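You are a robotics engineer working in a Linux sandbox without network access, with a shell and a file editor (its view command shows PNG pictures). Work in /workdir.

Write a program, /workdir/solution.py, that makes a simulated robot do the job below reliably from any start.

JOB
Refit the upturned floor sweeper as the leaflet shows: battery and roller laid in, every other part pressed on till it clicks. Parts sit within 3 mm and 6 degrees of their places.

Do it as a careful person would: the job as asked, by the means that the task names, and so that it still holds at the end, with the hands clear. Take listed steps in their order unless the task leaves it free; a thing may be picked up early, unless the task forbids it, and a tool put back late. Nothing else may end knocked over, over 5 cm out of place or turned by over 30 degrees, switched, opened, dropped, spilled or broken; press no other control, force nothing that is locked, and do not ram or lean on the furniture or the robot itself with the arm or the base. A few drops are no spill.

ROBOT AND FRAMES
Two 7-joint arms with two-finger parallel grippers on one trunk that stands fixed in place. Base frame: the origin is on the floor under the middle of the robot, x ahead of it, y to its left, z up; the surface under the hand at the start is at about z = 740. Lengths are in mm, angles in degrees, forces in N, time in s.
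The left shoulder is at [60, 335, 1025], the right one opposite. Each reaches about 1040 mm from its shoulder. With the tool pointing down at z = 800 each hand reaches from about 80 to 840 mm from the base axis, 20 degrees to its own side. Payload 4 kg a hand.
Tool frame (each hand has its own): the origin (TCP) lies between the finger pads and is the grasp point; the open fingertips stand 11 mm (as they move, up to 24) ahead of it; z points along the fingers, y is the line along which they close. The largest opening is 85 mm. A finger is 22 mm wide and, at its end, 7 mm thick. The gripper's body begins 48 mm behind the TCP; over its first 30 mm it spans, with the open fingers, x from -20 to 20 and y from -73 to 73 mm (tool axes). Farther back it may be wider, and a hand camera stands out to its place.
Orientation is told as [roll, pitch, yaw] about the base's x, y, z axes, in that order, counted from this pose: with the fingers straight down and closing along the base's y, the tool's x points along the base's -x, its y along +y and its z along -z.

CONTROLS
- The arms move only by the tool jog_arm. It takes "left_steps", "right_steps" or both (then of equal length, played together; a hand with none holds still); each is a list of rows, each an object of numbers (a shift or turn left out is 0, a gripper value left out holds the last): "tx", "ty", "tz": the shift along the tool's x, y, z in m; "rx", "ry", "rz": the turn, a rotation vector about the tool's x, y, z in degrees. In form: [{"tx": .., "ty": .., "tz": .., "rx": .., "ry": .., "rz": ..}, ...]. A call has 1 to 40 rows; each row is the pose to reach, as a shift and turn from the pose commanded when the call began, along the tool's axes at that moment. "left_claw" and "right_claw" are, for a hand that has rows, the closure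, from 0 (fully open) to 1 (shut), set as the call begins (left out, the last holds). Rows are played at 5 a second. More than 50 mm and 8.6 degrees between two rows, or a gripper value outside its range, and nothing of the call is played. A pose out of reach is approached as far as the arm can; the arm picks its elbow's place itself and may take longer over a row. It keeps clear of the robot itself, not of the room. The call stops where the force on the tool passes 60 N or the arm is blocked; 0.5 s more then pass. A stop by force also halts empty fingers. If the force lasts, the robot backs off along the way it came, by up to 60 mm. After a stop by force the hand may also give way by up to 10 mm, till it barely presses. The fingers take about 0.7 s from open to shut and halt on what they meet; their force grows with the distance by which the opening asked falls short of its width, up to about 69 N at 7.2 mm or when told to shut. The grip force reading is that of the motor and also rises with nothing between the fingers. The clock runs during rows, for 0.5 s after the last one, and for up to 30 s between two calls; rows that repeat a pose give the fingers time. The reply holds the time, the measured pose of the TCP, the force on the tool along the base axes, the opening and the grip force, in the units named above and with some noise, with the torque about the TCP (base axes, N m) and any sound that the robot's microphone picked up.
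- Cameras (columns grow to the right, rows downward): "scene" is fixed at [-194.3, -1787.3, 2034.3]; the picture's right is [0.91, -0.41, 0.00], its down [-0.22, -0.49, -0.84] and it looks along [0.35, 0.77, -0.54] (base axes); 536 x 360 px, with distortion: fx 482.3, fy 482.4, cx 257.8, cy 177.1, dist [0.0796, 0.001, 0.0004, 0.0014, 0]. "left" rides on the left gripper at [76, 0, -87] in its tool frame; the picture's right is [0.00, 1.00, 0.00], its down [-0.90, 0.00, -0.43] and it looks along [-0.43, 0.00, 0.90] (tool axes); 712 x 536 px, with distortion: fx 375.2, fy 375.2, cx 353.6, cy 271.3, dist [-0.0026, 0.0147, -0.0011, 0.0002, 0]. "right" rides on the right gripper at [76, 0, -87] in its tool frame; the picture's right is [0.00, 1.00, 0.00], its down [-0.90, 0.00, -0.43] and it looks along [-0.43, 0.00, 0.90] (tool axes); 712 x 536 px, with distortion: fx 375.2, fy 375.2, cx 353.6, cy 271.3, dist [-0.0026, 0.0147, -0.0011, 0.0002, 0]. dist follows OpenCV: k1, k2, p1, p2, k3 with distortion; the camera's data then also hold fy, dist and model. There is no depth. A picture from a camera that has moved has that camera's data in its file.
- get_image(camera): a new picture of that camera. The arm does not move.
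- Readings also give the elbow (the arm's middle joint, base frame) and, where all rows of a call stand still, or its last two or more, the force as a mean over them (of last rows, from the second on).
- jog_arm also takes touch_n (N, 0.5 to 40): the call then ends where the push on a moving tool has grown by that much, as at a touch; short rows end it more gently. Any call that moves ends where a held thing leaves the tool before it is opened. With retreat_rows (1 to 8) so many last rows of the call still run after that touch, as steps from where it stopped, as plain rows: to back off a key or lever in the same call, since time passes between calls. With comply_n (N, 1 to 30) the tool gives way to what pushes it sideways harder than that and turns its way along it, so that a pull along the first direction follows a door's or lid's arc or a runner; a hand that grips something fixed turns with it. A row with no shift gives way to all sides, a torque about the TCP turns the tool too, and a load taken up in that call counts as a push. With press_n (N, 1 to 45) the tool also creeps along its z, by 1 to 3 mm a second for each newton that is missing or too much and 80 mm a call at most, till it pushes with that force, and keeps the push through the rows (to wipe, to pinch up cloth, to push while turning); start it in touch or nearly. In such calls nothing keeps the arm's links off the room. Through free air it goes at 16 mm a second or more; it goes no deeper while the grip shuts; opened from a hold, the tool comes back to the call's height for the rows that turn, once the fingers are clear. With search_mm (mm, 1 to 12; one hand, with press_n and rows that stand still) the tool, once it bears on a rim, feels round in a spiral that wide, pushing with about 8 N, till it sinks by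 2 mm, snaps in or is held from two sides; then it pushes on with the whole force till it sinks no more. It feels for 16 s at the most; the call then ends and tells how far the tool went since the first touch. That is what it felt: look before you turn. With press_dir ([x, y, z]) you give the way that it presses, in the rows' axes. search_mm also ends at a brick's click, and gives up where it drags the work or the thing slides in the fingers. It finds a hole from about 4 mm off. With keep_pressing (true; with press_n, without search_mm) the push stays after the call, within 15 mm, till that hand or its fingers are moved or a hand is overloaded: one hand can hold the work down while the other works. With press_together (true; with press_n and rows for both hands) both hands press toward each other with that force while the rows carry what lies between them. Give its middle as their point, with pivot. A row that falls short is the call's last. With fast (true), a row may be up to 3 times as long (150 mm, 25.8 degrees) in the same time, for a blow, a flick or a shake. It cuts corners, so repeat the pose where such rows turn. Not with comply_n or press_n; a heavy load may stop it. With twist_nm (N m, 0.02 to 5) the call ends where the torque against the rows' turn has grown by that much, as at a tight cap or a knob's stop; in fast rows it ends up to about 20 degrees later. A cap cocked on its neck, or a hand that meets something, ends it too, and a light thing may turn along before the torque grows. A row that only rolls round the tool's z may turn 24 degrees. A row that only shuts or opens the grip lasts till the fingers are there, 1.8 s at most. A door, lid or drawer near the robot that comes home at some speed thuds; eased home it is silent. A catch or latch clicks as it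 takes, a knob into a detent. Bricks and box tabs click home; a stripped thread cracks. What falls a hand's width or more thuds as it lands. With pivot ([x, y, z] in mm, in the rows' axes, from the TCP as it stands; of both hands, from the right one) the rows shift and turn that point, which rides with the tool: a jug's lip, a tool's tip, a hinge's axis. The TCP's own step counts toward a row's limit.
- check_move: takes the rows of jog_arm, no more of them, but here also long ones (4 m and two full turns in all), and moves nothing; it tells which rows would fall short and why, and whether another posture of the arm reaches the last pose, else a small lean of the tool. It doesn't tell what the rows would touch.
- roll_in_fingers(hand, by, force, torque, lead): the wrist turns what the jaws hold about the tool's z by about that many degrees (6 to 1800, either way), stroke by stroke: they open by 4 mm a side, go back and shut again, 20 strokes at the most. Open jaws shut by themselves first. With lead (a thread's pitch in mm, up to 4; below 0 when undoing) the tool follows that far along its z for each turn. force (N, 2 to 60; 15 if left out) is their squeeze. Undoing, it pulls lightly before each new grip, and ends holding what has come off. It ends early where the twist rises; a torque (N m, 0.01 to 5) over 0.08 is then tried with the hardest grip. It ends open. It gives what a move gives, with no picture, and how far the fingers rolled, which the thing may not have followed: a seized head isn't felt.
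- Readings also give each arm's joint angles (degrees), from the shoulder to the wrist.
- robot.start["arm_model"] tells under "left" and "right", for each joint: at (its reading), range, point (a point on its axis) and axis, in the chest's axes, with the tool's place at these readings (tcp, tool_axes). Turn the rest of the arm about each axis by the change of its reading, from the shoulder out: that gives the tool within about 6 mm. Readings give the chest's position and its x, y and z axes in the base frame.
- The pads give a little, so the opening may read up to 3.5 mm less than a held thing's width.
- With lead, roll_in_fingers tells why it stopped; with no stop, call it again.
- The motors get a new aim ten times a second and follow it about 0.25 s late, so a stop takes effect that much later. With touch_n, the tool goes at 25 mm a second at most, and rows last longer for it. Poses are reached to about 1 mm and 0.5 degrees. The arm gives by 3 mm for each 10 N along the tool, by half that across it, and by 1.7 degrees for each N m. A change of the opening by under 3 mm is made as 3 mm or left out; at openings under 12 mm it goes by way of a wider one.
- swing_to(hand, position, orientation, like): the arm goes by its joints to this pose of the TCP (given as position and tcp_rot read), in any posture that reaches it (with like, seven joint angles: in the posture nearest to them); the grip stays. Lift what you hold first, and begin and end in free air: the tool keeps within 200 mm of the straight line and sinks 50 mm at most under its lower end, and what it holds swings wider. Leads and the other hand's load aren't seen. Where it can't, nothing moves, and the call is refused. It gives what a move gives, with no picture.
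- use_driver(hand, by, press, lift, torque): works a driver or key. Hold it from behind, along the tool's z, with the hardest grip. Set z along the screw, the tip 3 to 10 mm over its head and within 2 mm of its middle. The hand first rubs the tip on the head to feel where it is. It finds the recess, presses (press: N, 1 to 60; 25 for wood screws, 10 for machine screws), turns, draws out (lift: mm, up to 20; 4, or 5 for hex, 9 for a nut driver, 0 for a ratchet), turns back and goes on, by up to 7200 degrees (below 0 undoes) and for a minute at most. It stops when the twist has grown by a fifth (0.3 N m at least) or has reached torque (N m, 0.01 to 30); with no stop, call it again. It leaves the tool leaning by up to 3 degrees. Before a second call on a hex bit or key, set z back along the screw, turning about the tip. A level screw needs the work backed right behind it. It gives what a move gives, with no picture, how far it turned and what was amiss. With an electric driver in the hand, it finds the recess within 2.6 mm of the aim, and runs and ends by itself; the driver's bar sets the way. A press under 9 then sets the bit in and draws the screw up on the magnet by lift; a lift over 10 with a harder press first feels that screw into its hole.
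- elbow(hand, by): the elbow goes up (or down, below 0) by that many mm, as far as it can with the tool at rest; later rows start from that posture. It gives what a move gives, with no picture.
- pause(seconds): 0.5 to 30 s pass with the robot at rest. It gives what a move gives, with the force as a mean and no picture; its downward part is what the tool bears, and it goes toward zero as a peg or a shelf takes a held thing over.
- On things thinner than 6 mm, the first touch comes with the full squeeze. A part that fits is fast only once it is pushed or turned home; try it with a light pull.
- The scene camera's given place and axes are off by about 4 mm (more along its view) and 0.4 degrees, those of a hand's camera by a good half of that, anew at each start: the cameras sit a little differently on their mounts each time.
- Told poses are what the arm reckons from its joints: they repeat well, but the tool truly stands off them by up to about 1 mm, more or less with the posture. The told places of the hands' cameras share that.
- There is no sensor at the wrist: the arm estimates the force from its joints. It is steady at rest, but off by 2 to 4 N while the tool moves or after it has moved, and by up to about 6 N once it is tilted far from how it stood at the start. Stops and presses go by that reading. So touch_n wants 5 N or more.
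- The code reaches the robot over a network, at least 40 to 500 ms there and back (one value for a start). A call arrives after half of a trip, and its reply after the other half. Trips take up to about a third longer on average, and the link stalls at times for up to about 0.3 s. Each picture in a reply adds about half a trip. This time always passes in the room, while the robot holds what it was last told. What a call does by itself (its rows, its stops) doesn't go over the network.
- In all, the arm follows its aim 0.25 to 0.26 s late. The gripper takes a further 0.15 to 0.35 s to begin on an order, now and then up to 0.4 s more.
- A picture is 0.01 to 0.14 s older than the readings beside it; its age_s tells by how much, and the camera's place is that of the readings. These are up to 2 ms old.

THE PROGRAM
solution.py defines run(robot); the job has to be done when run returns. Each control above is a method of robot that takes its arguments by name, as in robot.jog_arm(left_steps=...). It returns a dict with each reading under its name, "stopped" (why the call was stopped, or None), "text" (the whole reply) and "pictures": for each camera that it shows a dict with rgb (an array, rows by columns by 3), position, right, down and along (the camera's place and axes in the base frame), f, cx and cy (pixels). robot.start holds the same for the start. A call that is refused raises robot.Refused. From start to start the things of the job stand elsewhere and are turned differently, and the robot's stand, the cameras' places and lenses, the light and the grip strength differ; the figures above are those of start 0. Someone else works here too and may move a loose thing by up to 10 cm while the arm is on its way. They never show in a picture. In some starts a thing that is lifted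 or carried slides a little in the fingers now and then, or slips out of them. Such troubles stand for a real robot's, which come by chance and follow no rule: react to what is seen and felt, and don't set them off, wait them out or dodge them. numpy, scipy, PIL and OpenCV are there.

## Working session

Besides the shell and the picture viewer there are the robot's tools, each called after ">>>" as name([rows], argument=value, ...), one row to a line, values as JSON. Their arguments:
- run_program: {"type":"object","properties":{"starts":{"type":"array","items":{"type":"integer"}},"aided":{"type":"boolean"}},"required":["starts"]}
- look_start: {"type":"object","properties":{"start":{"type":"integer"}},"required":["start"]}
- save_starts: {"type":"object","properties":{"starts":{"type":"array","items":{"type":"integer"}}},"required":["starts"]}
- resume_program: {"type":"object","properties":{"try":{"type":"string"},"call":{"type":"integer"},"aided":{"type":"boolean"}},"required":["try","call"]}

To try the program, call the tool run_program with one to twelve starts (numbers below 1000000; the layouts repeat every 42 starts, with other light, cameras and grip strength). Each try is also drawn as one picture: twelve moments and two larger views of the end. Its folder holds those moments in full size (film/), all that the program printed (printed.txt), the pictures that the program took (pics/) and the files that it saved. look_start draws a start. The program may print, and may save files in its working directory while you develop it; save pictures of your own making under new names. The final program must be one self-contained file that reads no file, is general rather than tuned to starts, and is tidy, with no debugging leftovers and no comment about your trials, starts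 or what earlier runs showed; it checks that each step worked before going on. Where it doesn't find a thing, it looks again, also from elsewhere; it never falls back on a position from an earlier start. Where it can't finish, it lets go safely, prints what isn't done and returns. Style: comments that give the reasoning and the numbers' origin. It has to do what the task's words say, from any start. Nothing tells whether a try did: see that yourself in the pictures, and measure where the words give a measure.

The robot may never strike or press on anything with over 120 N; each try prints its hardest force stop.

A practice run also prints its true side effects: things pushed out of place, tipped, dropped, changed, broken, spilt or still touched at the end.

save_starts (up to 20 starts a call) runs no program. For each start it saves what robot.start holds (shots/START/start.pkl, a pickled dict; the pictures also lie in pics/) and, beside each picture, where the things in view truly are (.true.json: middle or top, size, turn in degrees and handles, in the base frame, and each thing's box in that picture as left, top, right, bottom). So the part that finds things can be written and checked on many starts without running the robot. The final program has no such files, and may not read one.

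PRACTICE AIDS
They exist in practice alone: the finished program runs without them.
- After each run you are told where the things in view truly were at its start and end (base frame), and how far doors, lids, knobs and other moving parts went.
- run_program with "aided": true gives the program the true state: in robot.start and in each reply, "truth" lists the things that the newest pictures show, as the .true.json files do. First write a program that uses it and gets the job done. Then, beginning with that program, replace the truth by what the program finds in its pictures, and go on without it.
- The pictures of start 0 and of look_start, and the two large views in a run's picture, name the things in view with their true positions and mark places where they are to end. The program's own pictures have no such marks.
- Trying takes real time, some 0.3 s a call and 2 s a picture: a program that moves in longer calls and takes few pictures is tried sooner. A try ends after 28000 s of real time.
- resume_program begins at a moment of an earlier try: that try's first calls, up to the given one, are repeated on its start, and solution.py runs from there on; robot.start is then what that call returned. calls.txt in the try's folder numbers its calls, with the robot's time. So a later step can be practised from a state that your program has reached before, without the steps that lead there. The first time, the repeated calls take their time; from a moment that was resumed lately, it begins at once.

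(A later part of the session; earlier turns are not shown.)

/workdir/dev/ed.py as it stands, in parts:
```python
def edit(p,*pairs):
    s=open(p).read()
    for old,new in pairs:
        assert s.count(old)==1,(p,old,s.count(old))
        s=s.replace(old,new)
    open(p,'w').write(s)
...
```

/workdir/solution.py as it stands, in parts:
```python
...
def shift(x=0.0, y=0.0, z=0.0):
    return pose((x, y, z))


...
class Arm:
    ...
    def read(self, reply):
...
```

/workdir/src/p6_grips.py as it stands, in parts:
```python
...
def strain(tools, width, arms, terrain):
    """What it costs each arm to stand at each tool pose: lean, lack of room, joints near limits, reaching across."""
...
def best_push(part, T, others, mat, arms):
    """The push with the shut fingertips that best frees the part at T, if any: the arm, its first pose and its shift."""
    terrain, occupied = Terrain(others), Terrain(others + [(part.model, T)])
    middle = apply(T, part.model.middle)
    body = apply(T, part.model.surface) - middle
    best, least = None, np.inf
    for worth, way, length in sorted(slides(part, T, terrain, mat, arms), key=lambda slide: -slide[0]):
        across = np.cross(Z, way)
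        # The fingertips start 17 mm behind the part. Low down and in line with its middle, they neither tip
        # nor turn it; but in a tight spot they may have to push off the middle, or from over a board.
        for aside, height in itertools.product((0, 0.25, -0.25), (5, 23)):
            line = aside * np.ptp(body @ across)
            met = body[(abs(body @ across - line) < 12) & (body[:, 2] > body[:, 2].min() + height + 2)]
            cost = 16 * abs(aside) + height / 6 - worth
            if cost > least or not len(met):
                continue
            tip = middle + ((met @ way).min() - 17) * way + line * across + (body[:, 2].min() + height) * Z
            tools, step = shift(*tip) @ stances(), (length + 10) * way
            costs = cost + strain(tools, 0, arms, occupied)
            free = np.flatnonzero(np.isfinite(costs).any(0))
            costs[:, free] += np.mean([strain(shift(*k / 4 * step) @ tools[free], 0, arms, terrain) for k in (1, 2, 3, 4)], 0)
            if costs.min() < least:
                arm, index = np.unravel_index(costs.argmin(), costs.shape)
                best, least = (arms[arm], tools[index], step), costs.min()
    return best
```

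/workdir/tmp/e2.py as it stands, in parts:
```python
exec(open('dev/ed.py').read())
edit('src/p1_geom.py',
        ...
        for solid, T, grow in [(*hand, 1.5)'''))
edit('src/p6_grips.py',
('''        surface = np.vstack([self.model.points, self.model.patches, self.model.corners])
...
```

```bash
cd /workdir && cat src/p7_scene.py
```

```text
# ----------------------------------------------------------------------------
# What is known of the things on the table.
# ----------------------------------------------------------------------------
@dataclass(eq=False)
class Thing:
    model: Model
    part: Part = None                           # for the things that are to be fitted
    pose: np.ndarray = None                     # where it was last known to be
    origin: np.ndarray = None                   # where it was last picked up
    seat: np.ndarray = None                     # its place in the sweeper's frame, once it is fitted
    presses: int = 0                            # how often it has been pressed in its seat
    doubts: int = 0                             # how often a close look has overturned the plan to pick it
    clicked: bool = False                       # whether it was heard to snap home
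    failed: list = field(default_factory=list)  # grips that did not work on it


WHOLE_TABLE = (260, -750, TABLE - 6), (1100, 750, TABLE + 90)  # all that the hands reach, as high as a part stands
WIDE = (14, 11) + ROUGH  # search reaches for close pictures, where a millimetre is about 3 px


def chevron(T, views):
    """Which way the V of the roller's blades points: above 0 if, on top, it is toward the roller's +y."""
    total = 0.0
    for view in views:
        points = ROLLER.patches[abs(ROLLER.patches[:, 0]) < 62]
        facing = (unit(points * (0, 1, 1)) * unit(apply(inv(T), view.frame[:3, 3]) - points)).sum(1) > 0.55
        points = points[facing & view.sees(apply(T, points))]
        if len(points):
            along, around = (sum(k * sample(view.rgb, view.pixels(apply(T, points + k * step))).sum(1) for k in (1, -1))
                             for step in (X, unit(np.cross(points, X))))
            total += np.sign(points[:, 0]) @ (along * around)
    return total


class Scene:
    def __init__(self):
        self.sweeper = Thing(SWEEPER)
        self.parts = [Thing(part.model, part) for part in PARTS for _ in part.seats]
        self.things = [self.sweeper, Thing(BOARD), Thing(BOARD), Thing(LEAFLET)] + self.parts
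        self.mat = None

    def solids(self, *without):
        """Everything whose place is known, as (model, pose) pairs."""
        return [(thing.model, thing.pose if thing.seat is None else self.sweeper.pose @ thing.seat)
                for thing in self.things if thing not in without and thing.pose is not None]

    def free_seats(self, part):
        return [seat for seat in part.seats if not any(seat is thing.seat for thing in self.parts)]

    def calibrate(self, views):
        """Find the sweeper, and take each camera's errors and colour cast from it. True if that worked.

        The two arms' reckonings differ by up to 3 mm, so each camera measures it alone, and they meet halfway.
        """
        cameras = {view.camera: [other for other in views if other.camera is view.camera] for view in views}
        for camera, own in cameras.items():
            camera.balance(own)
        evidence = Evidence(views, SWEEPER.colours, *WHOLE_TABLE)
        # The search is random, and can mistake a round thing's yaw. Then only the rim fits, half of all edges.
        for _, guess in (found for _ in range(4) for found in search(SWEEPER, evidence, [], 0)[:1]):
            poses = [levelled(SWEEPER, calibrate(SWEEPER, guess, own, stiffness(30, 30, 0.5, 0.2, 0.2, 10)))
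                     for own in cameras.values()]
            if np.mean([edge_support(SWEEPER, T, own)[0] for T, own in zip(poses, cameras.values())]) > 0.6:
                break
        else:
            return False
        T = nudged(poses[0], offset(*poses) / 2)
        for (camera, own), seen in zip(cameras.items(), poses):
            camera.accord = T @ inv(seen) @ camera.accord
            for view in own:
                view.move(T @ inv(seen))
            camera.balance(own, apply(T, SWEEPER.patches[SWEEPER.patch_normals[:, 2] > 0.9]))
        self.sweeper.pose, self.mat = T, Evidence(views, ["mat"], *WHOLE_TABLE, [(SWEEPER, T)]).patch()
        return True

    def best_fit(self, thing, poses, views, close=False):
        """A thing's best pose near the given ones and their lookalikes, and its rating."""
        model, known = thing.model, self.solids(thing)
        # A thing at rest is seldom much higher or lower than thought, in its middle or at its rim.
        height = 0.05 if thing.clicked else 1.0
        prior = stiffness(5, 5, height, *[80 * height / model.radius] * 2, 5)
        starts = list(poses)
        if thing.part and not thing.clicked and thing.doubts < 2:  # single pictures can contradict each other for ever
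            starts += [other for T in poses for other in thing.part.lookalikes(T)]
        if close:  # in a close picture, a fit only finds edges within about 4 mm
            steps = [np.r_[5 * side, 0, 0, 0] for side in (X, -X, Y, -Y)]
            steps += [np.r_[0, 0, 0, 0.12 * k * Z] for k in (-2, -1, 1, 2)]
            starts += [nudged(T, step) for T in poses for step in steps]
        fits = [fit(model, T, views, prior, reaches=WIDE if close else ROUGH, blockers=known) for T in starts]
        T = max(fits + poses[:1] * (not close), key=lambda T: merit(model, T, views, known))
        return rating(model, T, views, known), T if thing.part else levelled(model, T)

    def confirmed(self, thing, views):
        """Whether a thing is still in its place, as far as the pictures show that place."""
        model = thing.model
        middle = apply(thing.pose, model.middle * (model is not SWEEPER)) + 5 * Z
        views = [view for view in closest_views(views, middle, self.solids(thing))
                 if np.linalg.norm(view.frame[:3, 3] - middle) < 420]  # farther off, a pixel spans over 1.1 mm
        if len(views) < 2:
            return True
        rated, T = self.best_fit(thing, [thing.pose], views)
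        if rated > SURE:
            thing.pose = T
        return rated > SURE

    def review(self, views, box, on_sweeper):
        """Search a box for all that is missing or has moved, on top of the sweeper too if so told.

        Grey parts and doubtful finds come last, when the rest is known and no longer distracts.
        """
        missing = [thing for model in (SWEEPER, BOARD, LEAFLET, GUARD, ROLLER, BRUSH, BATTERY, DRIVE, COVER, CASTOR)
                   for thing in self.things if thing.model is model and thing.seat is None
                   and (thing.pose is None or not self.confirmed(thing, views))]
        for thing in missing:
            if thing.part:
                thing.pose = None
        doubtful = {}
        for least in SURE + 0.12, SURE:
            for thing in list(missing):
                model, loose = thing.model, thing.part is not None
                known = self.solids() if loose else [] if model is SWEEPER else self.solids(*missing, *self.parts)
                masked = [solid for solid in known
                          if solid[0] is not BOARD and not (solid[0] is SWEEPER and on_sweeper)]
                seats = self.free_seats(thing.part) if loose and on_sweeper else []
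                hints = doubtful.get(thing, []) + [self.sweeper.pose @ seat for seat in seats]
                found = search(model, Evidence(views, model.colours, *box, masked), known, 0.15 * loose, hints)
                doubtful[thing] = [T for rated, T in found if rated > SURE - 0.05]
                note("found", thing.part and thing.part.name, *[x for pair in found[:2] for x in pair])  # DEV
                found = [T for rated, T in found if rated > (least if loose else SURE)]
                if not found:
                    continue
                missing.remove(thing)
                if loose:
                    close = closest_views(views, apply(found[0], model.middle) + 5 * Z, known)
                    T = self.best_fit(thing, found[:1], close)[1]
                    thing.pose = T @ turn(Z, 180 * (model is ROLLER and chevron(T, close) < 0))
                else:  # a sliver of something else can rate well, but explains little
                    thing.pose = max(found, key=lambda T: merit(model, T, views, known))

    def refit(self, thing, views, guesses):
        """Measure a part in close pictures. True if it lies so near the first guess that a planned grip still fits."""
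        before = guesses[0]
        rated, T = self.best_fit(thing, guesses, views, close=True)
        note("refit", thing.part.name, rated, T, apart(before, T))  # DEV
        if rated < SURE - 0.05:
            raise Lost(f"the {thing.part.name} is not where it was")
        thing.pose = nearest_twin(thing.model, T, before)
        return np.all(np.less(apart(before, thing.pose), (12, 12)))

    def sweeper_in(self, view):
        """How well a close picture bears out the sweeper within about 8 mm of its last place, and its pose there."""
        blockers, fits = self.solids(self.sweeper), []
        for x, y, yaw in (0, 0, 0), (5, 0, 0), (-5, 0, 0), (0, 5, 0), (0, -5, 0), (0, 0, 2), (0, 0, -2):
            start = self.sweeper.pose @ shift(x, y) @ turn(Z, yaw)
            T = fit(SWEEPER, start, [view], stiffness(10, 10, 1.5, 0.5, 0.5, 5), reaches=WIDE, blockers=blockers)
            fits.append((edge_support(SWEEPER, T, [view], blockers)[0], T))
            if fits[-1][0] > CERTAIN:
                break
        return max(fits, key=lambda pair: pair[0])

    def refit_sweeper(self, views):
        """The sweeper's pose as the first picture has it, the arm's own small errors included; None if it has moved.

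        The other picture is shifted to agree, so that the two measure a part against the sweeper.
        """
        poses = []
        for view in list(views):
            support, T = self.sweeper_in(view)
            note("sweeper", support, T, apart(self.sweeper.pose, T))  # DEV
            if support > SURE:
                poses.append(T)
                view.move(poses[0] @ inv(T))
                self.sweeper.pose = levelled(SWEEPER, poses[0])
            elif poses:
                views.remove(view)
            else:
                return None
        return poses[0]

    def open_mat(self, thing):
        """Points of the mat, and the room that a part would have around it at each."""
        points, bare = self.mat
        terrain = Terrain(self.solids(thing))
        cleared = cv2.distanceTransform(np.uint8(terrain.height == TABLE), cv2.DIST_L2, 3)
        cells = tuple((points[:, :2] - terrain.CORNER).astype(int).T)
        return points, np.minimum(bare, cleared[cells]) - thing.model.radius

    def spots(self, thing):
        """Free places on the mat to set a part down: three on either side, roomy and easy to reach."""
        (points, free), spots = self.open_mat(thing), []
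        for side in (1, -1) * 3:
            worth = free.clip(None, 70) - np.linalg.norm(points[:, :2] - (540, 400 * side), axis=1) / 8
            if (free > 10).any():
                spots.append(points[np.where(free > 10, worth, -np.inf).argmax()])
                free[np.linalg.norm(points - spots[-1], axis=1) < 100] = 0
        return spots
```

```bash
cd /workdir && sed -n 1,270p src/p8_job.py
```

```text
# ----------------------------------------------------------------------------
# The job.
# ----------------------------------------------------------------------------
# Where the left hand takes pictures of the table, as x, y and yaw; the right hand mirrors it.
SURVEY = [(610, 300, 15), (560, 450, 90), (560, 130, 90), (520, 60, 180), (540, 150, 270), (540, 330, 180)]
SECOND_SURVEY = [(700, 330, 180), (660, 520, 140), (620, 150, 150), (420, 560, 60), (380, 250, 0), (400, 30, 20)]
SURVEY_HEIGHT = 1040  # the fingers stay above the leaflet, the tallest thing there


def grip_prior(tool, T, width):
    """How firmly a held part is expected to stay as it was gripped: it slides and turns between the pads."""
    axes, pads = tool[:3, :3].T, apply(tool, (fingertip(width) - 5) * Z) - T[:3, 3]
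    to_pads = np.block([[axes, axes @ np.cross(pads, np.eye(3))], [np.zeros((3, 3)), axes]])
    return to_pads.T @ stiffness(2, 0.7, 1.5, 2, 3, 2) @ to_pads


class Job:
    def __init__(self, robot):
        self.robot, self.scene = robot, Scene()
        self.arms = [Arm(robot, side) for side in ("left", "right")]

    # Moving about ---------------------------------------------------------
    def move(self, arm, path, **options):
        """Play a path to its end; False if a touch that was asked for ended it."""
        width, feeling = arm.width, {"touch_n", "press_n"} & set(options)
        arrived = arm.jog(path, **options)
        if not (arrived or feeling or arm.reply["stopped"]) and apart(arm.tool, path[-1])[0] < 30:
            arrived = arm.jog(straight(arm.tool, path[-1], 10) + path[-1:], **options)  # the arm was only late
        if arm.held:
            thing = arm.held
            thing.pose = arm.tool @ arm.hold
            # Fingers that lose their part close further.
            if arm.width < width - 3 or "left the tool" in str(arm.reply["stopped"]):
                arm.held = None
                raise Lost(f"the {thing.part.name} slipped out of the fingers")
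        if not (arrived or feeling):
            raise Trouble(f"the {arm.side} arm did not get through: {arm.reply['stopped']}")
        return arrived

    def headroom(self, arm, tools, terrain):
        """How far the hand and what it holds could sink at each pose, keeping a safe distance for travel."""
        ends, rest = hand_cloud(round(arm.width))
        gaps = [clearance(tools, ends, terrain, 12) - 10, clearance(tools, rest, terrain, 20) - 15]
        if arm.held:
            gaps.append(clearance(tools, np.float32(apply(arm.hold, arm.held.model.points)), terrain, 12) - 10)
        return np.min(gaps, 0)

    def raised(self, arm, tool):
        """The pose, lifted as far as travel needs."""
        return shift(z=-min(0, self.headroom(arm, tool[None], Terrain(self.scene.solids(arm.held)))[0])) @ tool

    def lifted(self, arm, path, terrain):
        """A path raised in one arch over what lies under it. A held part stays low, so that a slip does no harm."""
        tools = np.array([arm.tool] + path)
        floor = tools[:, 2, 3] - self.headroom(arm, tools, terrain)
        if not arm.held:  # the empty hand passes over any part, even one that has been moved
            lowest = (tools[:, 2, :3] @ np.vstack(hand_cloud(round(arm.width))).T).min(1)
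            floor = np.maximum(floor, TABLE + 100 - lowest)
        floor = np.minimum(np.maximum.accumulate(floor), np.maximum.accumulate(floor[::-1])[::-1])
        steps_off = abs(np.arange(len(tools)) - np.arange(len(tools))[:, None])
        tools[:, 2, 3] = np.maximum(tools[:, 2, 3], (floor - 25 * (steps_off - 1).clip(0)).max(1))
        return tools

    def travel(self, arm, goal):
        """Go to the goal by a way that is short and low, and keeps the joints off their limits."""
        if arm.tangled():
            self.untangle(arm)
        terrain = Terrain(self.scene.solids(arm.held))
        tools = min((self.lifted(arm, path, terrain) for path in arm.ways_to(goal)),
                    key=lambda way: len(way) / 4 + way[:, 2, 3].max() / 10 - min(15, arm.posture(way[1:])[0].min()))
        self.move(arm, straight(arm.tool, tools[0], 25) + list(tools[1:]) + straight(tools[-1], goal, 25) + [goal])

    def untangle(self, arm):
        """Bring an arm back to its usual posture, high over everything. Where it can't, it has to work as it is."""
        note("UNTANGLE", arm.joints)  # DEV
        inward = arm.shoulder - arm.tool[:3, 3]
        back = unit(inward * (1, 1, 0)) * (np.linalg.norm(inward) > 650)  # a stretched arm can't rise that far
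        arm.jog(straight(arm.tool, shift(*100 * back + (1100 - arm.tool[2, 3]) * Z) @ arm.tool))
        try:
            arm.swing(self.rest(arm))
        except Trouble:  # a swing that turns the tool less is more easily found
            arm.jog(straight(arm.tool, arm.upright(arm.tool)))
            with suppress(Trouble):
                arm.swing(arm.upright(arm.tool))

    def rest(self, arm):
        """Where a hand waits: high up on its own side, out of the other one's way."""
        return shift(380, 480 * arm.sign, 1080) @ turn(Z, 90 * arm.sign) @ DOWN

    def parked(self, arm):
        return apart(arm.tool, self.rest(arm))[0] < 30

    def park(self, arm):
        if not self.parked(arm):
            self.travel(arm, self.rest(arm))

    def other(self, arm):
        return self.arms[arm is self.arms[0]]

    def use(self, arm):
        """Clear the table for this arm."""
        self.park(self.other(arm))

    # Looking --------------------------------------------------------------
    def tour(self, stations):
        """Pictures of the whole table, by one hand after the other."""
        views = []
        for arm in self.arms:
            self.use(arm)
            for x, y, yaw in stations:
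                self.travel(arm, shift(x, arm.sign * y, SURVEY_HEIGHT) @ turn(Z, arm.sign * yaw) @ DOWN)
                views.append(arm.look())
                views[-1].move(arm.camera.accord)
        return views

    def survey(self):
        """Find everything on the table; what the first round of pictures misses is sought from other places."""
        views = [View(self.robot.start["pictures"][arm.side], arm.camera, arm.width) for arm in self.arms]
        for stations in SURVEY, SECOND_SURVEY:
            views += self.tour(stations)
            if self.scene.calibrate(views):
                self.scene.review(views, WHOLE_TABLE, on_sweeper=False)
                if all(thing.pose is not None for thing in self.scene.things):
                    break
        if self.scene.mat is None:
            raise Trouble("the sweeper was not found")

    def look_around(self, point, start_yaw):
        """Review the table around a point, from three sides."""
        point, views = np.r_[point[:2], TABLE + 40], []
        arm = self.arms[int(point[1] < 0)]
        self.use(arm)
        outward = unit((point - arm.shoulder) * (1, 1, 0))
        for yaw in start_yaw + np.array([0, 120, 240]):
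            # 40 mm aside and 190 mm back puts the point in the middle of the picture. Far off, the tool has to lean.
            stand_off = turn(-Z, arm.sign * yaw) @ shift(40, 0, -190)
            tools = np.array([self.raised(arm, shift(*point) @ lean(slope * outward - Z) @ stand_off)
                              for slope in (0, 0.2, -0.2, 0.4, 0.7, 1.1)])
            for tool in tools[arm.posture(tools)[0] > 5][:1]:
                self.travel(arm, tool)
                views.append(arm.look())
        self.scene.review(views, (point - (240, 240, 46), point + (240, 240, 98)), on_sweeper=True)

    def look_for(self, thing):
        """Find a part again: around its last place, all over the table, and on the sweeper."""
        last, thing.pose, thing.doubts = thing.pose, None, 0
        if last is not None:
            self.look_around(last[:3, 3], 40)
        for stations in SURVEY, SECOND_SURVEY:
            if thing.pose is None:
                self.scene.review(self.tour(stations), WHOLE_TABLE, on_sweeper=False)
            if thing.pose is None:
                self.look_around(self.scene.sweeper.pose[:3, 3], 40 + 60 * (stations is SURVEY))
        return thing.pose is not None

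    def find_sweeper(self, arm, views):
        """The sweeper has been moved: find it in these pictures, and in more from higher up if need be."""
        scene, last = self.scene, self.scene.sweeper.pose
        box = last[:3, 3] - (280, 280, 76), last[:3, 3] + (280, 280, 20)
        for rise in 60, 60, 0:
            masked = scene.solids(scene.sweeper, *scene.parts)
            masked += [(arm.held.model, view.tool @ arm.hold)
                       for view in views if arm.held and view.camera is arm.camera]
            for _, guess in search(SWEEPER, Evidence(views, SWEEPER.colours, *box, masked), [], 0, [last])[:1]:
                scene.sweeper.pose = guess
                support, T = scene.sweeper_in(views[-1])
                note("found sweeper", support, T)  # DEV
                if support > SURE + 0.1:
                    scene.sweeper.pose = levelled(SWEEPER, T)
                    return
            if rise:
                self.move(arm, straight(arm.tool, shift(z=rise) @ arm.tool, 20))
                views.append(arm.look())
        scene.sweeper.pose = last
        raise Trouble("the sweeper is not where it was")

    def watch(self, arm, thing):
        """Set the other hand's camera to see the thing from the side: one picture hardly tells depth and tilt."""
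        helper, model = self.other(arm), thing.model
        middle, hand = apply(thing.pose, model.middle), hand_solid(round(arm.width))
        tools = np.array([shift(*middle) @ turn(Z, bearing) @ turn(Y, slant) @ DOWN @ turn(Z, yaw) @ shift(55, 0, -210)
                          for slant in (25, 40, 55) for bearing in range(0, 360, 20) for yaw in range(0, 360, 45)])
        margin, roll = helper.posture(tools)
        wrists = tools[:, :3, 3] - helper.hand * tools[:, :3, 2] - apply(arm.tool, -arm.hand * Z)
        index = np.flatnonzero((margin > 15) & (helper.sign * wrists[:, 1] > 180))
        index = index[self.headroom(helper, tools[index], Terrain(self.scene.solids())) > 10]
        own_sight, points = middle - (arm.tool @ arm.camera.mount)[:3, 3], apply(thing.pose, model.patches[::5])
        worth = {}
        for k in index:
            eye = (tools[k] @ helper.camera.mount)[:3, 3]
            shown = 1 - hand.hides(apply(inv(arm.tool), points), apply(inv(arm.tool), eye), 1.5).mean()
            # Past 55 degrees from above, the marks on the sweeper's floor get too flat to measure.
            # A sight along the line on which the fingers close shows best how far the part has slid between them.
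            sight = unit(middle - eye)
            worth[k] = (shown + np.sin(np.radians(angle(sight, own_sight))) - abs(angle(-sight, Z) - 50) / 50
                        + 0.8 * min(abs(sight @ arm.tool[:3, 1]), 0.6)
                        + min(margin[k], 35) / 100 - abs(roll[k] - helper.roll) / 1000)
        for k in sorted(worth, key=worth.get, reverse=True):
            if hand.distance(apply(inv(arm.tool) @ tools[k], np.vstack(hand_cloud(OPENING)))).min() > 50:
                self.travel(helper, tools[k])
                return

    def look_at_sweeper(self, arm):
        """This hand's picture, the other's unless it is parked, and the sweeper's pose there (None if it had moved)."""
        views, helper = [arm.look()], self.other(arm)
        if not self.parked(helper):
            views.append(helper.look())
            views[1].hands.append((hand_solid(round(arm.width)), arm.tool))
        sweeper = self.scene.refit_sweeper(views)
        if sweeper is None:
            self.find_sweeper(arm, views)
        return views, sweeper

    # Handling a part ------------------------------------------------------
    def pick(self, thing, seat):
        """Take the part on the first leg of its way to the seat. Returns the arm and that leg's goal."""
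        scene, part = self.scene, thing.part
        terrain = Terrain(scene.solids(thing))
        leg = route(part, thing.pose, scene.sweeper.pose @ seat, scene.spots(thing), self.arms, terrain, thing.failed)
        if leg is None:
            self.nudge(thing)
            raise Lost(f"no grip leads the {part.name} to its seat")
        arm, grip, width, goal = leg
        note("route", part.name, arm.side, width, thing.pose @ grip @ DOWN, goal)  # DEV
        self.use(arm)
        self.travel(arm, self.raised(arm, shift(z=15) @ thing.pose @ grip @ shift(z=-35)))
        as_planned = scene.refit(thing, [arm.look()], [thing.pose])
        tool = thing.pose @ grip
        if not as_planned or arm.posture(tool[None])[0][0] < 0:
            thing.doubts += 1
            raise Trouble(f"the {part.name} lies otherwise than planned")
        # The fingers open as widely as there is room for, which forgives an error in the part's place.
        opening = max(min(OPENING, width + 2 * gap) for gap in (GAP, 7, 10)
                      if gap == GAP or room(tool[None], width + 2 * gap, terrain)[0] >= 0)
        before = tool @ shift(z=-30)
        self.move(arm, straight(arm.tool, before, 15) + [before] * 3, width=opening)
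        self.move(arm, straight(arm.tool, tool, 5) + [tool], touch_n=10)
        thing.failed.append((grip, width))
        if apart(arm.tool, tool)[0] > 3:
            raise Lost(f"the fingers met something on their way to the {part.name}")
        self.move(arm, [arm.tool], width=0)
        if not -4.5 < arm.width - width < 2.5:  # the pads give by up to 3.5 mm
            self.move(arm, [arm.tool], width=opening)
            raise Lost(f"the fingers did not close on the {part.name} as planned")
        thing.failed.pop()
        arm.held, arm.hold = thing, inv(grip)
        thing.origin, thing.presses, thing.doubts = thing.pose, 0, 0
        arm.sounds.clear()
        return arm, goal

    def nudge(self, thing):
        """Push a part out of a spot that is too tight for any grip. The push ends if the part meets something."""
        points, bare = self.scene.mat
        push = best_push(thing.part, thing.pose, self.scene.solids(thing), points[bare > 15], self.arms)
        if push:
            arm, start, step = push
            note("NUDGE", start, step)  # DEV
            self.use(arm)
            self.travel(arm, self.raised(arm, shift(z=20) @ start))
            self.move(arm, [arm.tool], width=0)
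            if self.move(arm, straight(arm.tool, start, 5), touch_n=8):
                self.move(arm, straight(arm.tool, shift(*step) @ start, 5), touch_n=8)
            self.withdraw(arm)

    def let_go(self, arm):
        """Open the fingers a little and draw them back."""
        arm.held = None
        self.move(arm, [arm.tool], width=min(OPENING, arm.width + 2 * GAP + 1))
```

```bash
cd /workdir && sed -n 271,530p src/p8_job.py; cat dev/odd.sh; cat tmp/cases.py
```

```text
        self.withdraw(arm)

    def withdraw(self, arm):
        """Draw the empty fingers back, and open them fully."""
        back = arm.tool @ shift(z=-35)
        if not arm.jog(straight(arm.tool, back, 12)):  # after a push, the first rows only take that push off
            self.move(arm, straight(arm.tool, back, 12))
        up = shift(z=20) @ arm.tool
        self.move(arm, straight(arm.tool, up, 12) + [up] * 3, width=OPENING)

    def refit_held(self, arm, views):
        """Measure how the part sits in the fingers. It may have slid or swung between the pads."""
        model, expected = arm.held.model, arm.tool @ arm.hold
        pads = arm.tool @ shift(z=fingertip(arm.width) - 5)
        slides = [np.eye(4), shift(4), shift(-4), shift(z=4), shift(z=9)] + [turn(Y, by) for by in (8, -8, 18, -18)]
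        starts = [pads @ slide @ inv(pads) @ expected for slide in slides]
        if model is BRUSH:  # its round hub can also roll between them
            starts += [expected @ turn(Z, yaw) for yaw in (-24, -12, 12, 24)]
        fits = [fit(model, T, views, grip_prior(arm.tool, T, arm.width), reaches=reaches)
                for T, reaches in [(expected, FINE)] + [(T, WIDE) for T in starts]]
        supports = np.array([edge_support(model, T, views)[0] for T in fits])
        T = fits[np.argmax(supports > supports.max() - 0.02)]  # among equals, the one that has slid least
        if model is ROLLER:  # only its end blocks show its roll, so a change has to explain 20 px more of their edges
            rolled = [nearest_twin(model, other, expected) for other in arm.held.part.lookalikes(T)]
            fits = [fit(model, other, views, grip_prior(arm.tool, other, arm.width), FINE)
                    for other in rolled if apart(other, expected)[1] < 27]
            T = max([T] + fits, key=lambda other: merit(model, other, views, []) + 20 * (other is T))
        note("held", supports[0], supports.max(), offset(arm.hold, inv(arm.tool) @ T) * (1, 1, 1, 57.3, 57.3, 57.3))  # DEV
        record("held", name=arm.held.part.name, expected=expected, T=T, views=views, width=arm.width)  # DEV
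        if supports.max() < SURE - 0.08:  # in the fingers' shade, edges are fainter
            raise Lost(f"the {arm.held.part.name} does not sit in the fingers as thought")
        arm.hold, arm.held.pose = inv(arm.tool) @ T, T

    def handiest(self, arm, goals):
        """Of these poses of the held part and their twins, the one best reached. The last pose is a last resort."""
        twins = arm.held.part.twins
        goals = np.vstack([goal @ twins for goal in goals])
        tools = goals @ inv(arm.hold)
        costs = strain(tools, arm.width, [arm], Terrain(self.scene.solids(arm.held)))[0]
        costs[-len(twins):] = 100 + costs[-len(twins):].clip(0, 100)
        margin, roll = arm.posture(tools)
        way = np.linalg.norm(tools[:, :3, 3] - arm.tool[:3, 3], axis=1) / 300 + abs(roll - arm.roll) / 200
        return goals[(costs + way - margin.clip(None, 0)).argmin()]

    def set_down(self, arm, goals):
        """Set the held part down in one of these poses."""
        goal = self.handiest(arm, goals)
        self.travel(arm, self.raised(arm, shift(z=10) @ goal @ inv(arm.hold)))
        self.lower(arm, shift(z=-4) @ goal)
        self.let_go(arm)

    def line_up(self, arm, place):
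        """Bring the held part just over a place in the sweeper's frame. Returns that place's pose, as last seen."""
        scene, thing = self.scene, arm.held
        over = shift(z=4 - apply(place, thing.model.corners)[:, 2].min()) @ place
        for _ in range(5):
            if apart(thing.pose, scene.sweeper.pose @ over)[0] > 25:
                self.use(arm)
                self.travel(arm, self.raised(arm, shift(z=6) @ scene.sweeper.pose @ over @ inv(arm.hold)))
            if self.parked(self.other(arm)):
                self.watch(arm, thing)
            views, sweeper = self.look_at_sweeper(arm)
            if sweeper is None:
                continue
            self.refit_held(arm, views)
            record("goal", goal=sweeper @ place)  # DEV
            error = offset(thing.pose, sweeper @ over)
            note("error", error * (1, 1, 1, 57.3, 57.3, 57.3))  # DEV
            tool = sweeper @ over @ inv(arm.hold)
            self.move(arm, straight(arm.tool, tool, 5) + [tool])
            # A correction under 2.5 mm and 2.3 degrees is made exactly enough to need no second look.
            if np.linalg.norm(error[:2]) < 2.5 and np.linalg.norm(error[3:]) < 0.04:
                break
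        else:
            raise Trouble(f"the {thing.part.name} could not be lined up")
        for _ in range(4):  # the joints stick, so that a move ends up to 1 mm off
            miss = offset(thing.pose, sweeper @ over)[:3] * (1, 1, 0)
            note("miss", miss)  # DEV
            if np.linalg.norm(miss) < 0.6:
                break
            self.move(arm, [shift(*0.6 * miss) @ arm.tool] * 2)
        return sweeper @ place

    def lower(self, arm, goal):
        """Lower the held part straight down to its goal. Returns how far over it the part has stopped."""
        end = shift(z=goal[2, 3] - arm.held.pose[2, 3]) @ arm.tool
        self.move(arm, straight(arm.tool, end, 3) + [end], touch_n=8)  # twice the force reading's stated error
        note("down", offset(arm.held.pose, goal)[:3])  # DEV
        return arm.held.pose[2, 3] - goal[2, 3]

    def press(self, arm, force, further=0, **options):
        """Push straight down, then ease off: the arm is a spring, and would go on pushing."""
        self.move(arm, [arm.tool] * 8, press_n=force, press_dir=-Z, **options)
        if further and "snap" not in arm.sounds:
            arm.jog([shift(z=-further) @ arm.tool] * 4)
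        self.move(arm, [arm.tool] * 5, press_n=4, press_dir=-Z)

    def corner_in(self, arm, seat):
        """Start the roller in its trough, which leaves its end blocks only 0.5 mm all round and has no chamfer.

        Tipped both ways, it enters with one corner and 1.3 mm more to spare. That corner is pushed
        against the end wall, then the whole edge against the side wall, and the walls guide the rest.
        """
        corner = np.array([-79, -14, -8])
        level = shift(*seat[:3, 3]) @ turn(Z, heading(seat[:3, 0])) @ shift(z=16)  # its blocks' feet level with the rim
        path = [arm.tool]
        for x, y, z, pitch, roll in ((1.3, 1.3, 3, 2.5, 8), (1.3, 1.3, -2.3, 2.5, 8),      # the corner goes in,
                                     (-1.3, 1.3, -2.3, 2.5, 8), (-1.3, 1.3, -2.3, 0, 8),   # to the end wall,
                                     (-0.5, -1.3, -2.3, 0, 8), (-0.5, -1.3, -2.8, 0, 0),   # to the side wall,
                                     (0, 0, -2.8, 0, 0)):                                  # and to the middle
            tipped = level @ shift(*corner + (x, y, z)) @ turn(Y, -pitch) @ turn(X, roll) @ shift(*-corner) @ inv(level)
            tool = tipped @ shift(*(level - seat)[:3, 3]) @ seat @ inv(arm.hold)
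            path += between(path[-1], tool, wrap(spin(tool) - spin(path[-1])), 3)[:-1] + [tool] * 3
        self.move(arm, path[1:])

    def lay_in(self, arm, seat, drop):
        """Put the held part into its seat and let go. Pressed in the grip, it would slide or roll between the pads."""
        thing, sweeper = arm.held, self.scene.sweeper
        place = inv(sweeper.pose) @ self.handiest(arm, [sweeper.pose @ shift(z=drop) @ seat])
        inside = max(3.5, thing.model.peg / 2)  # a catch holds a part up by under 3.3 mm, a rim by 4 or more
        for attempt in range(3):
            goal = self.line_up(arm, place)
            above = arm.tool
            if thing.model is ROLLER:
                self.corner_in(arm, shift(z=-drop) @ goal)
            if self.lower(arm, goal) > inside and attempt and thing.model is not ROLLER:
                self.press(arm, 10, search_mm=4)
                note("searched", offset(thing.pose, goal)[:3])  # DEV
            if thing.pose[2, 3] - goal[2, 3] < inside:
                break
            for _ in range(2):  # the first move only takes the push off
                self.move(arm, straight(arm.tool, shift(*(above - arm.tool)[2, 3] * Z) @ arm.tool, 5))
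        else:
            raise Trouble(f"the {thing.part.name} did not go in")
        self.let_go(arm)
        self.inspect(arm, thing, shift(z=-drop) @ place)

    def press_home(self, thing, seat):
        """Press a part that stands in its seat with the shut fingertips."""
        scene = self.scene
        tops = apply(scene.sweeper.pose @ seat, thing.part.twins[:2, :3, :3] @ thing.part.push)
        tools = np.array([shift(*top + 10 * Z) @ lean(slope * unit(top * (1, 1, 0)) - Z)
                          @ turn(Z, yaw) @ shift(z=-fingertip(0))
                          for top in tops for slope in (0, 0.2, 0.4) for yaw in range(0, 360, 30)])
        ways = [[np.dot(apart(arm.tool, tool), (1 / 500, 1 / 300)) for tool in tools] for arm in self.arms]
        costs = strain(tools, 0, self.arms, Terrain(scene.solids())) + ways
        if not np.isfinite(costs.min()):
            raise Trouble(f"no hand reaches the {thing.part.name} to press it")
        which, index = np.unravel_index(costs.argmin(), costs.shape)
        arm, tool = self.arms[which], inv(scene.sweeper.pose) @ tools[index]
        self.use(arm)
        self.travel(arm, self.raised(arm, shift(z=20) @ tools[index]))
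        if self.look_at_sweeper(arm)[1] is None:
            raise Lost("the sweeper has been moved")
        tool = scene.sweeper.pose @ tool
        self.move(arm, straight(arm.tool, tool, 5) + [tool], width=0)
        arm.sounds.clear()
        if self.move(arm, straight(arm.tool, shift(z=-18) @ arm.tool, 3), touch_n=8):  # 8 mm past the part's top
            raise Lost(f"the fingertips did not meet the {thing.part.name}")
        # 45 N is the most that press_n gives; 7 mm further add about 9 N for a stiff catch.
        self.press(arm, 45, further=7)
        thing.presses += 1
        self.withdraw(arm)
        if "snap" not in arm.sounds:
            self.watch(arm, thing)
        self.inspect(arm, thing, seat)

    def inspect(self, arm, thing, seat):
        """Measure a part that has just been let go over its seat. A click tells that it is level and right down."""
        thing.clicked |= "snap" in arm.sounds
        views, sweeper = self.look_at_sweeper(arm)
        self.park(self.other(arm))
        if sweeper is None:
            raise Lost("the sweeper has been moved")
        self.scene.refit(thing, views, [sweeper @ seat] + [thing.pose] * (not thing.clicked))
        record("inspect", name=thing.part.name, expected=sweeper @ seat, T=thing.pose, views=views, width=arm.width)  # DEV
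        thing.pose = self.scene.sweeper.pose @ inv(sweeper) @ thing.pose

    def advance(self, thing, seat):
        """One leg of a part's way: pick it up, then set it down turned or put it into its seat."""
        arm, goal = self.pick(thing, seat)
        drop = (inv(self.scene.sweeper.pose) @ goal - seat)[:3, 3]
        if np.linalg.norm(drop) < 20:
            self.lay_in(arm, seat, drop[2])
        else:
            self.set_down(arm, [goal])

    def free_hands(self):
        """After a mishap: set a part that is still held down on the mat or where it came from, and draw back."""
        for arm in self.arms:
            if thing := arm.held:
                self.use(arm)
                self.set_down(arm, placings(thing.model, [thing.pose[2, :3]], self.scene.spots(thing)) + [thing.origin])
            elif arm.width < OPENING - 2:
                self.let_go(arm)

    def fit_in(self, thing):
        """Bring one part into its seat, starting over whenever something goes wrong."""
        scene, part = self.scene, thing.part
        lost = thing.pose is None
        for _ in range(25):  # a part takes two to five steps; the rest is for mishaps
            try:
                self.free_hands()
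                if lost and not self.look_for(thing):
                    break
                lost = False
                seat = min(scene.free_seats(part), key=lambda seat: apart(scene.sweeper.pose @ seat, thing.pose)[0])
                error = part.error(thing.pose, scene.sweeper.pose @ seat)
                note("state", part.name, error, thing.clicked)  # DEV
                # A catch holds its part a little high and askew, but a turn stays once it has clicked.
                stands_in = (error < ((3, 6, 12, 3.5) if part.push else (2.5, 2.5, 5, 5))).all()
                if thing.clicked or (stands_in and (not part.push or thing.presses == 3)):
                    thing.seat = seat
                    if part.push and not thing.clicked:
                        print(f"Not sure: the {part.name} is in its place, but was not heard to click.")
                    elif max(error[:2]) > 3 or max(error[2:]) > 6:  # the job's limits
                        print(f"Not sure: the {part.name} has clicked, but seems to sit askew.")
                    return
                if stands_in:
                    self.press_home(thing, seat)
                else:
                    self.advance(thing, seat)
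            except Trouble as trouble:
                note("TROUBLE", trouble)  # DEV
                lost = lost or isinstance(trouble, Lost) or any(arm.held for arm in self.arms)
        raise Trouble(f"the {part.name} " + ("was not found" if thing.pose is None else "would not go into its place"))

    def give_up(self):
        """Leave everything at rest and the hands clear, as far as they still move."""
        with suppress(Trouble):
            self.free_hands()
        for arm in self.arms:
            with suppress(Trouble):
                if arm.held:  # with no way to a free spot, it is set down where it is
                    self.lower(arm, shift(z=TABLE - arm.held.pose[2, 3]) @ arm.held.pose)
                    self.let_go(arm)
                self.park(arm)

    def run(self):
        try:
            self.survey()
            for thing in self.scene.parts:
                self.fit_in(thing)
            for arm in self.arms:
                self.park(arm)
        except Trouble as trouble:
            self.give_up()
            left = [thing.part.name for thing in self.scene.parts if thing.seat is None]
            print(f"Not done: {trouble}. Still to be fitted: {', '.join(left) or 'nothing'}.")


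def run(robot):
    robot = Logged(robot)  # DEV
    Job(robot).run()
#!/bin/bash
python /workdir/dev/sum.py $1 | cut -c1-${2:-260} | grep -vE '^[ 0-9]{3} [a-z]+ [LR] w[0-9]+ tilt\([-0-9,]*\)( h0\.[5-9][0-9](\([-0-9,]*\))?)* d-?[0-6]\.[0-9]( S\([01]\.[0-9],-?[0-2]\.[0-9],[0-4],[01]\.[0-9]\))?( \[snap45\] S\([01]\.[0-9],-?0\.[0-9],0,[01]\.[0-9]\))?$' | grep -v '^$'
import sys; A=sys.argv[1:]; sys.argv=sys.argv[:1]
exec(open('/workdir/dev/mc.py').read())
import os
for p in PARTS: print(p.name,{float(w):int((p.grips[1]==w).sum()) for w in sorted(set(p.grips[1]))}) if A[0]=='0' else 0
C=[('033_start168',6,[783,43,760],[-178,43,-19]),('033_start168',6,[811.8,2.3,759.5],[-136.6,7.1,25.3]),('033_start168',8,[702.5,119.2,769.5],[82.1,13.8,-96.2]),
('033_start173',7,[620.6,184.5,747.5],[52.6,-10.3,-16.4]),('033_start170',7,[663,133,748],[41,0,-24]),('033_start174',3,[499,-136,768],[89,0,174])]
for i,(run,k,p,r) in enumerate(C):
    if i%2!=int(A[0]): continue
    f=f'/workdir/tmp/sc_{run}.pkl'
    if not os.path.exists(f):
        V,sc,truth,sv=runviews(run); sc.review(sv,WHOLE_TABLE,False); pickle.dump(([t.pose for t in sc.things],sc.mat),open(f,'wb'))
    SC[run]=pickle.load(open(f,'rb')); j,thing=setup(run,k); T=rpy(p,r)
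    if k==7: j.scene.parts[7].pose,j.scene.parts[8].pose=sorted([j.scene.parts[7].pose,j.scene.parts[8].pose],key=lambda T:-T[1,3])
    s=f"{run} {thing.part.name[:9]:9} up{np.round(T[2,:3],1)}"; t0=time.time()
    for n in range(3):
        thing.pose=T; leg=routed(j,thing,T)
        if leg: s+=f" grip w{leg[2]} lean{angle((T@leg[1])[:3,2],-Z):.0f} to up{np.round(leg[3][2,:3],1)}"; break
        pts,bare=j.scene.mat; p=best_push(thing.part,T,j.scene.solids(thing),pts[bare>15],j.arms)
        if not p: s+=' STUCK'; break
        s+=f" push{np.round(p[2][:2])} lean{angle(p[1][:3,2],-Z):.0f}"; T=shift(*p[2]-10*unit(p[2]))@T
    print(s,f"{time.time()-t0:.0f}s",flush=True)
```

```bash
cd /workdir && OMP_NUM_THREADS=1 timeout 560 python tmp/cases.py 1 2>&1 | tail; free -m | head -2
```

```text
033_start168 ball cast up[-0.1 -0.7 -0.7] STUCK 2s
033_start173 side brus up[0.2 0.8 0.6] grip w4.0 lean13 to up[0. 0. 1.] 0s
033_start174 roller gu up[0. 1. 0.] push[-120.    0.] lean38 grip w9 lean1 to up[0.  0.5 0.9] 4s
               total        used        free      shared  buff/cache   available
Mem:            3984         342        3367          13         507        3642
```

```bash
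cd /workdir && python - <<'E'
exec(open('dev/ed.py').read())
edit('src/p6_grips.py',("""            costs[:, free] += np.mean([strain(shift(*k / 4 * step) @ tools[free], 0, arms, terrain) for k in (1, 2, 3, 4)], 0)
""","""            for share in 0.25, 0.5, 0.75, 1:
                costs[:, free] += strain(shift(*share * step) @ tools[free], 0, arms, terrain) / 4
"""))
E
rm -rf tmp/src_034; cp -r src tmp/src_034; dev/build.sh final; awk 'length>120' solution.py; dev/build.sh; ls runs | tail -3
```

```text
2043 solution.py
    """The push with the shut fingertips that best frees the part at T, if any: the arm, its first pose and its shift."""
2102 solution.py
033_start172
033_start173
033_start174
```

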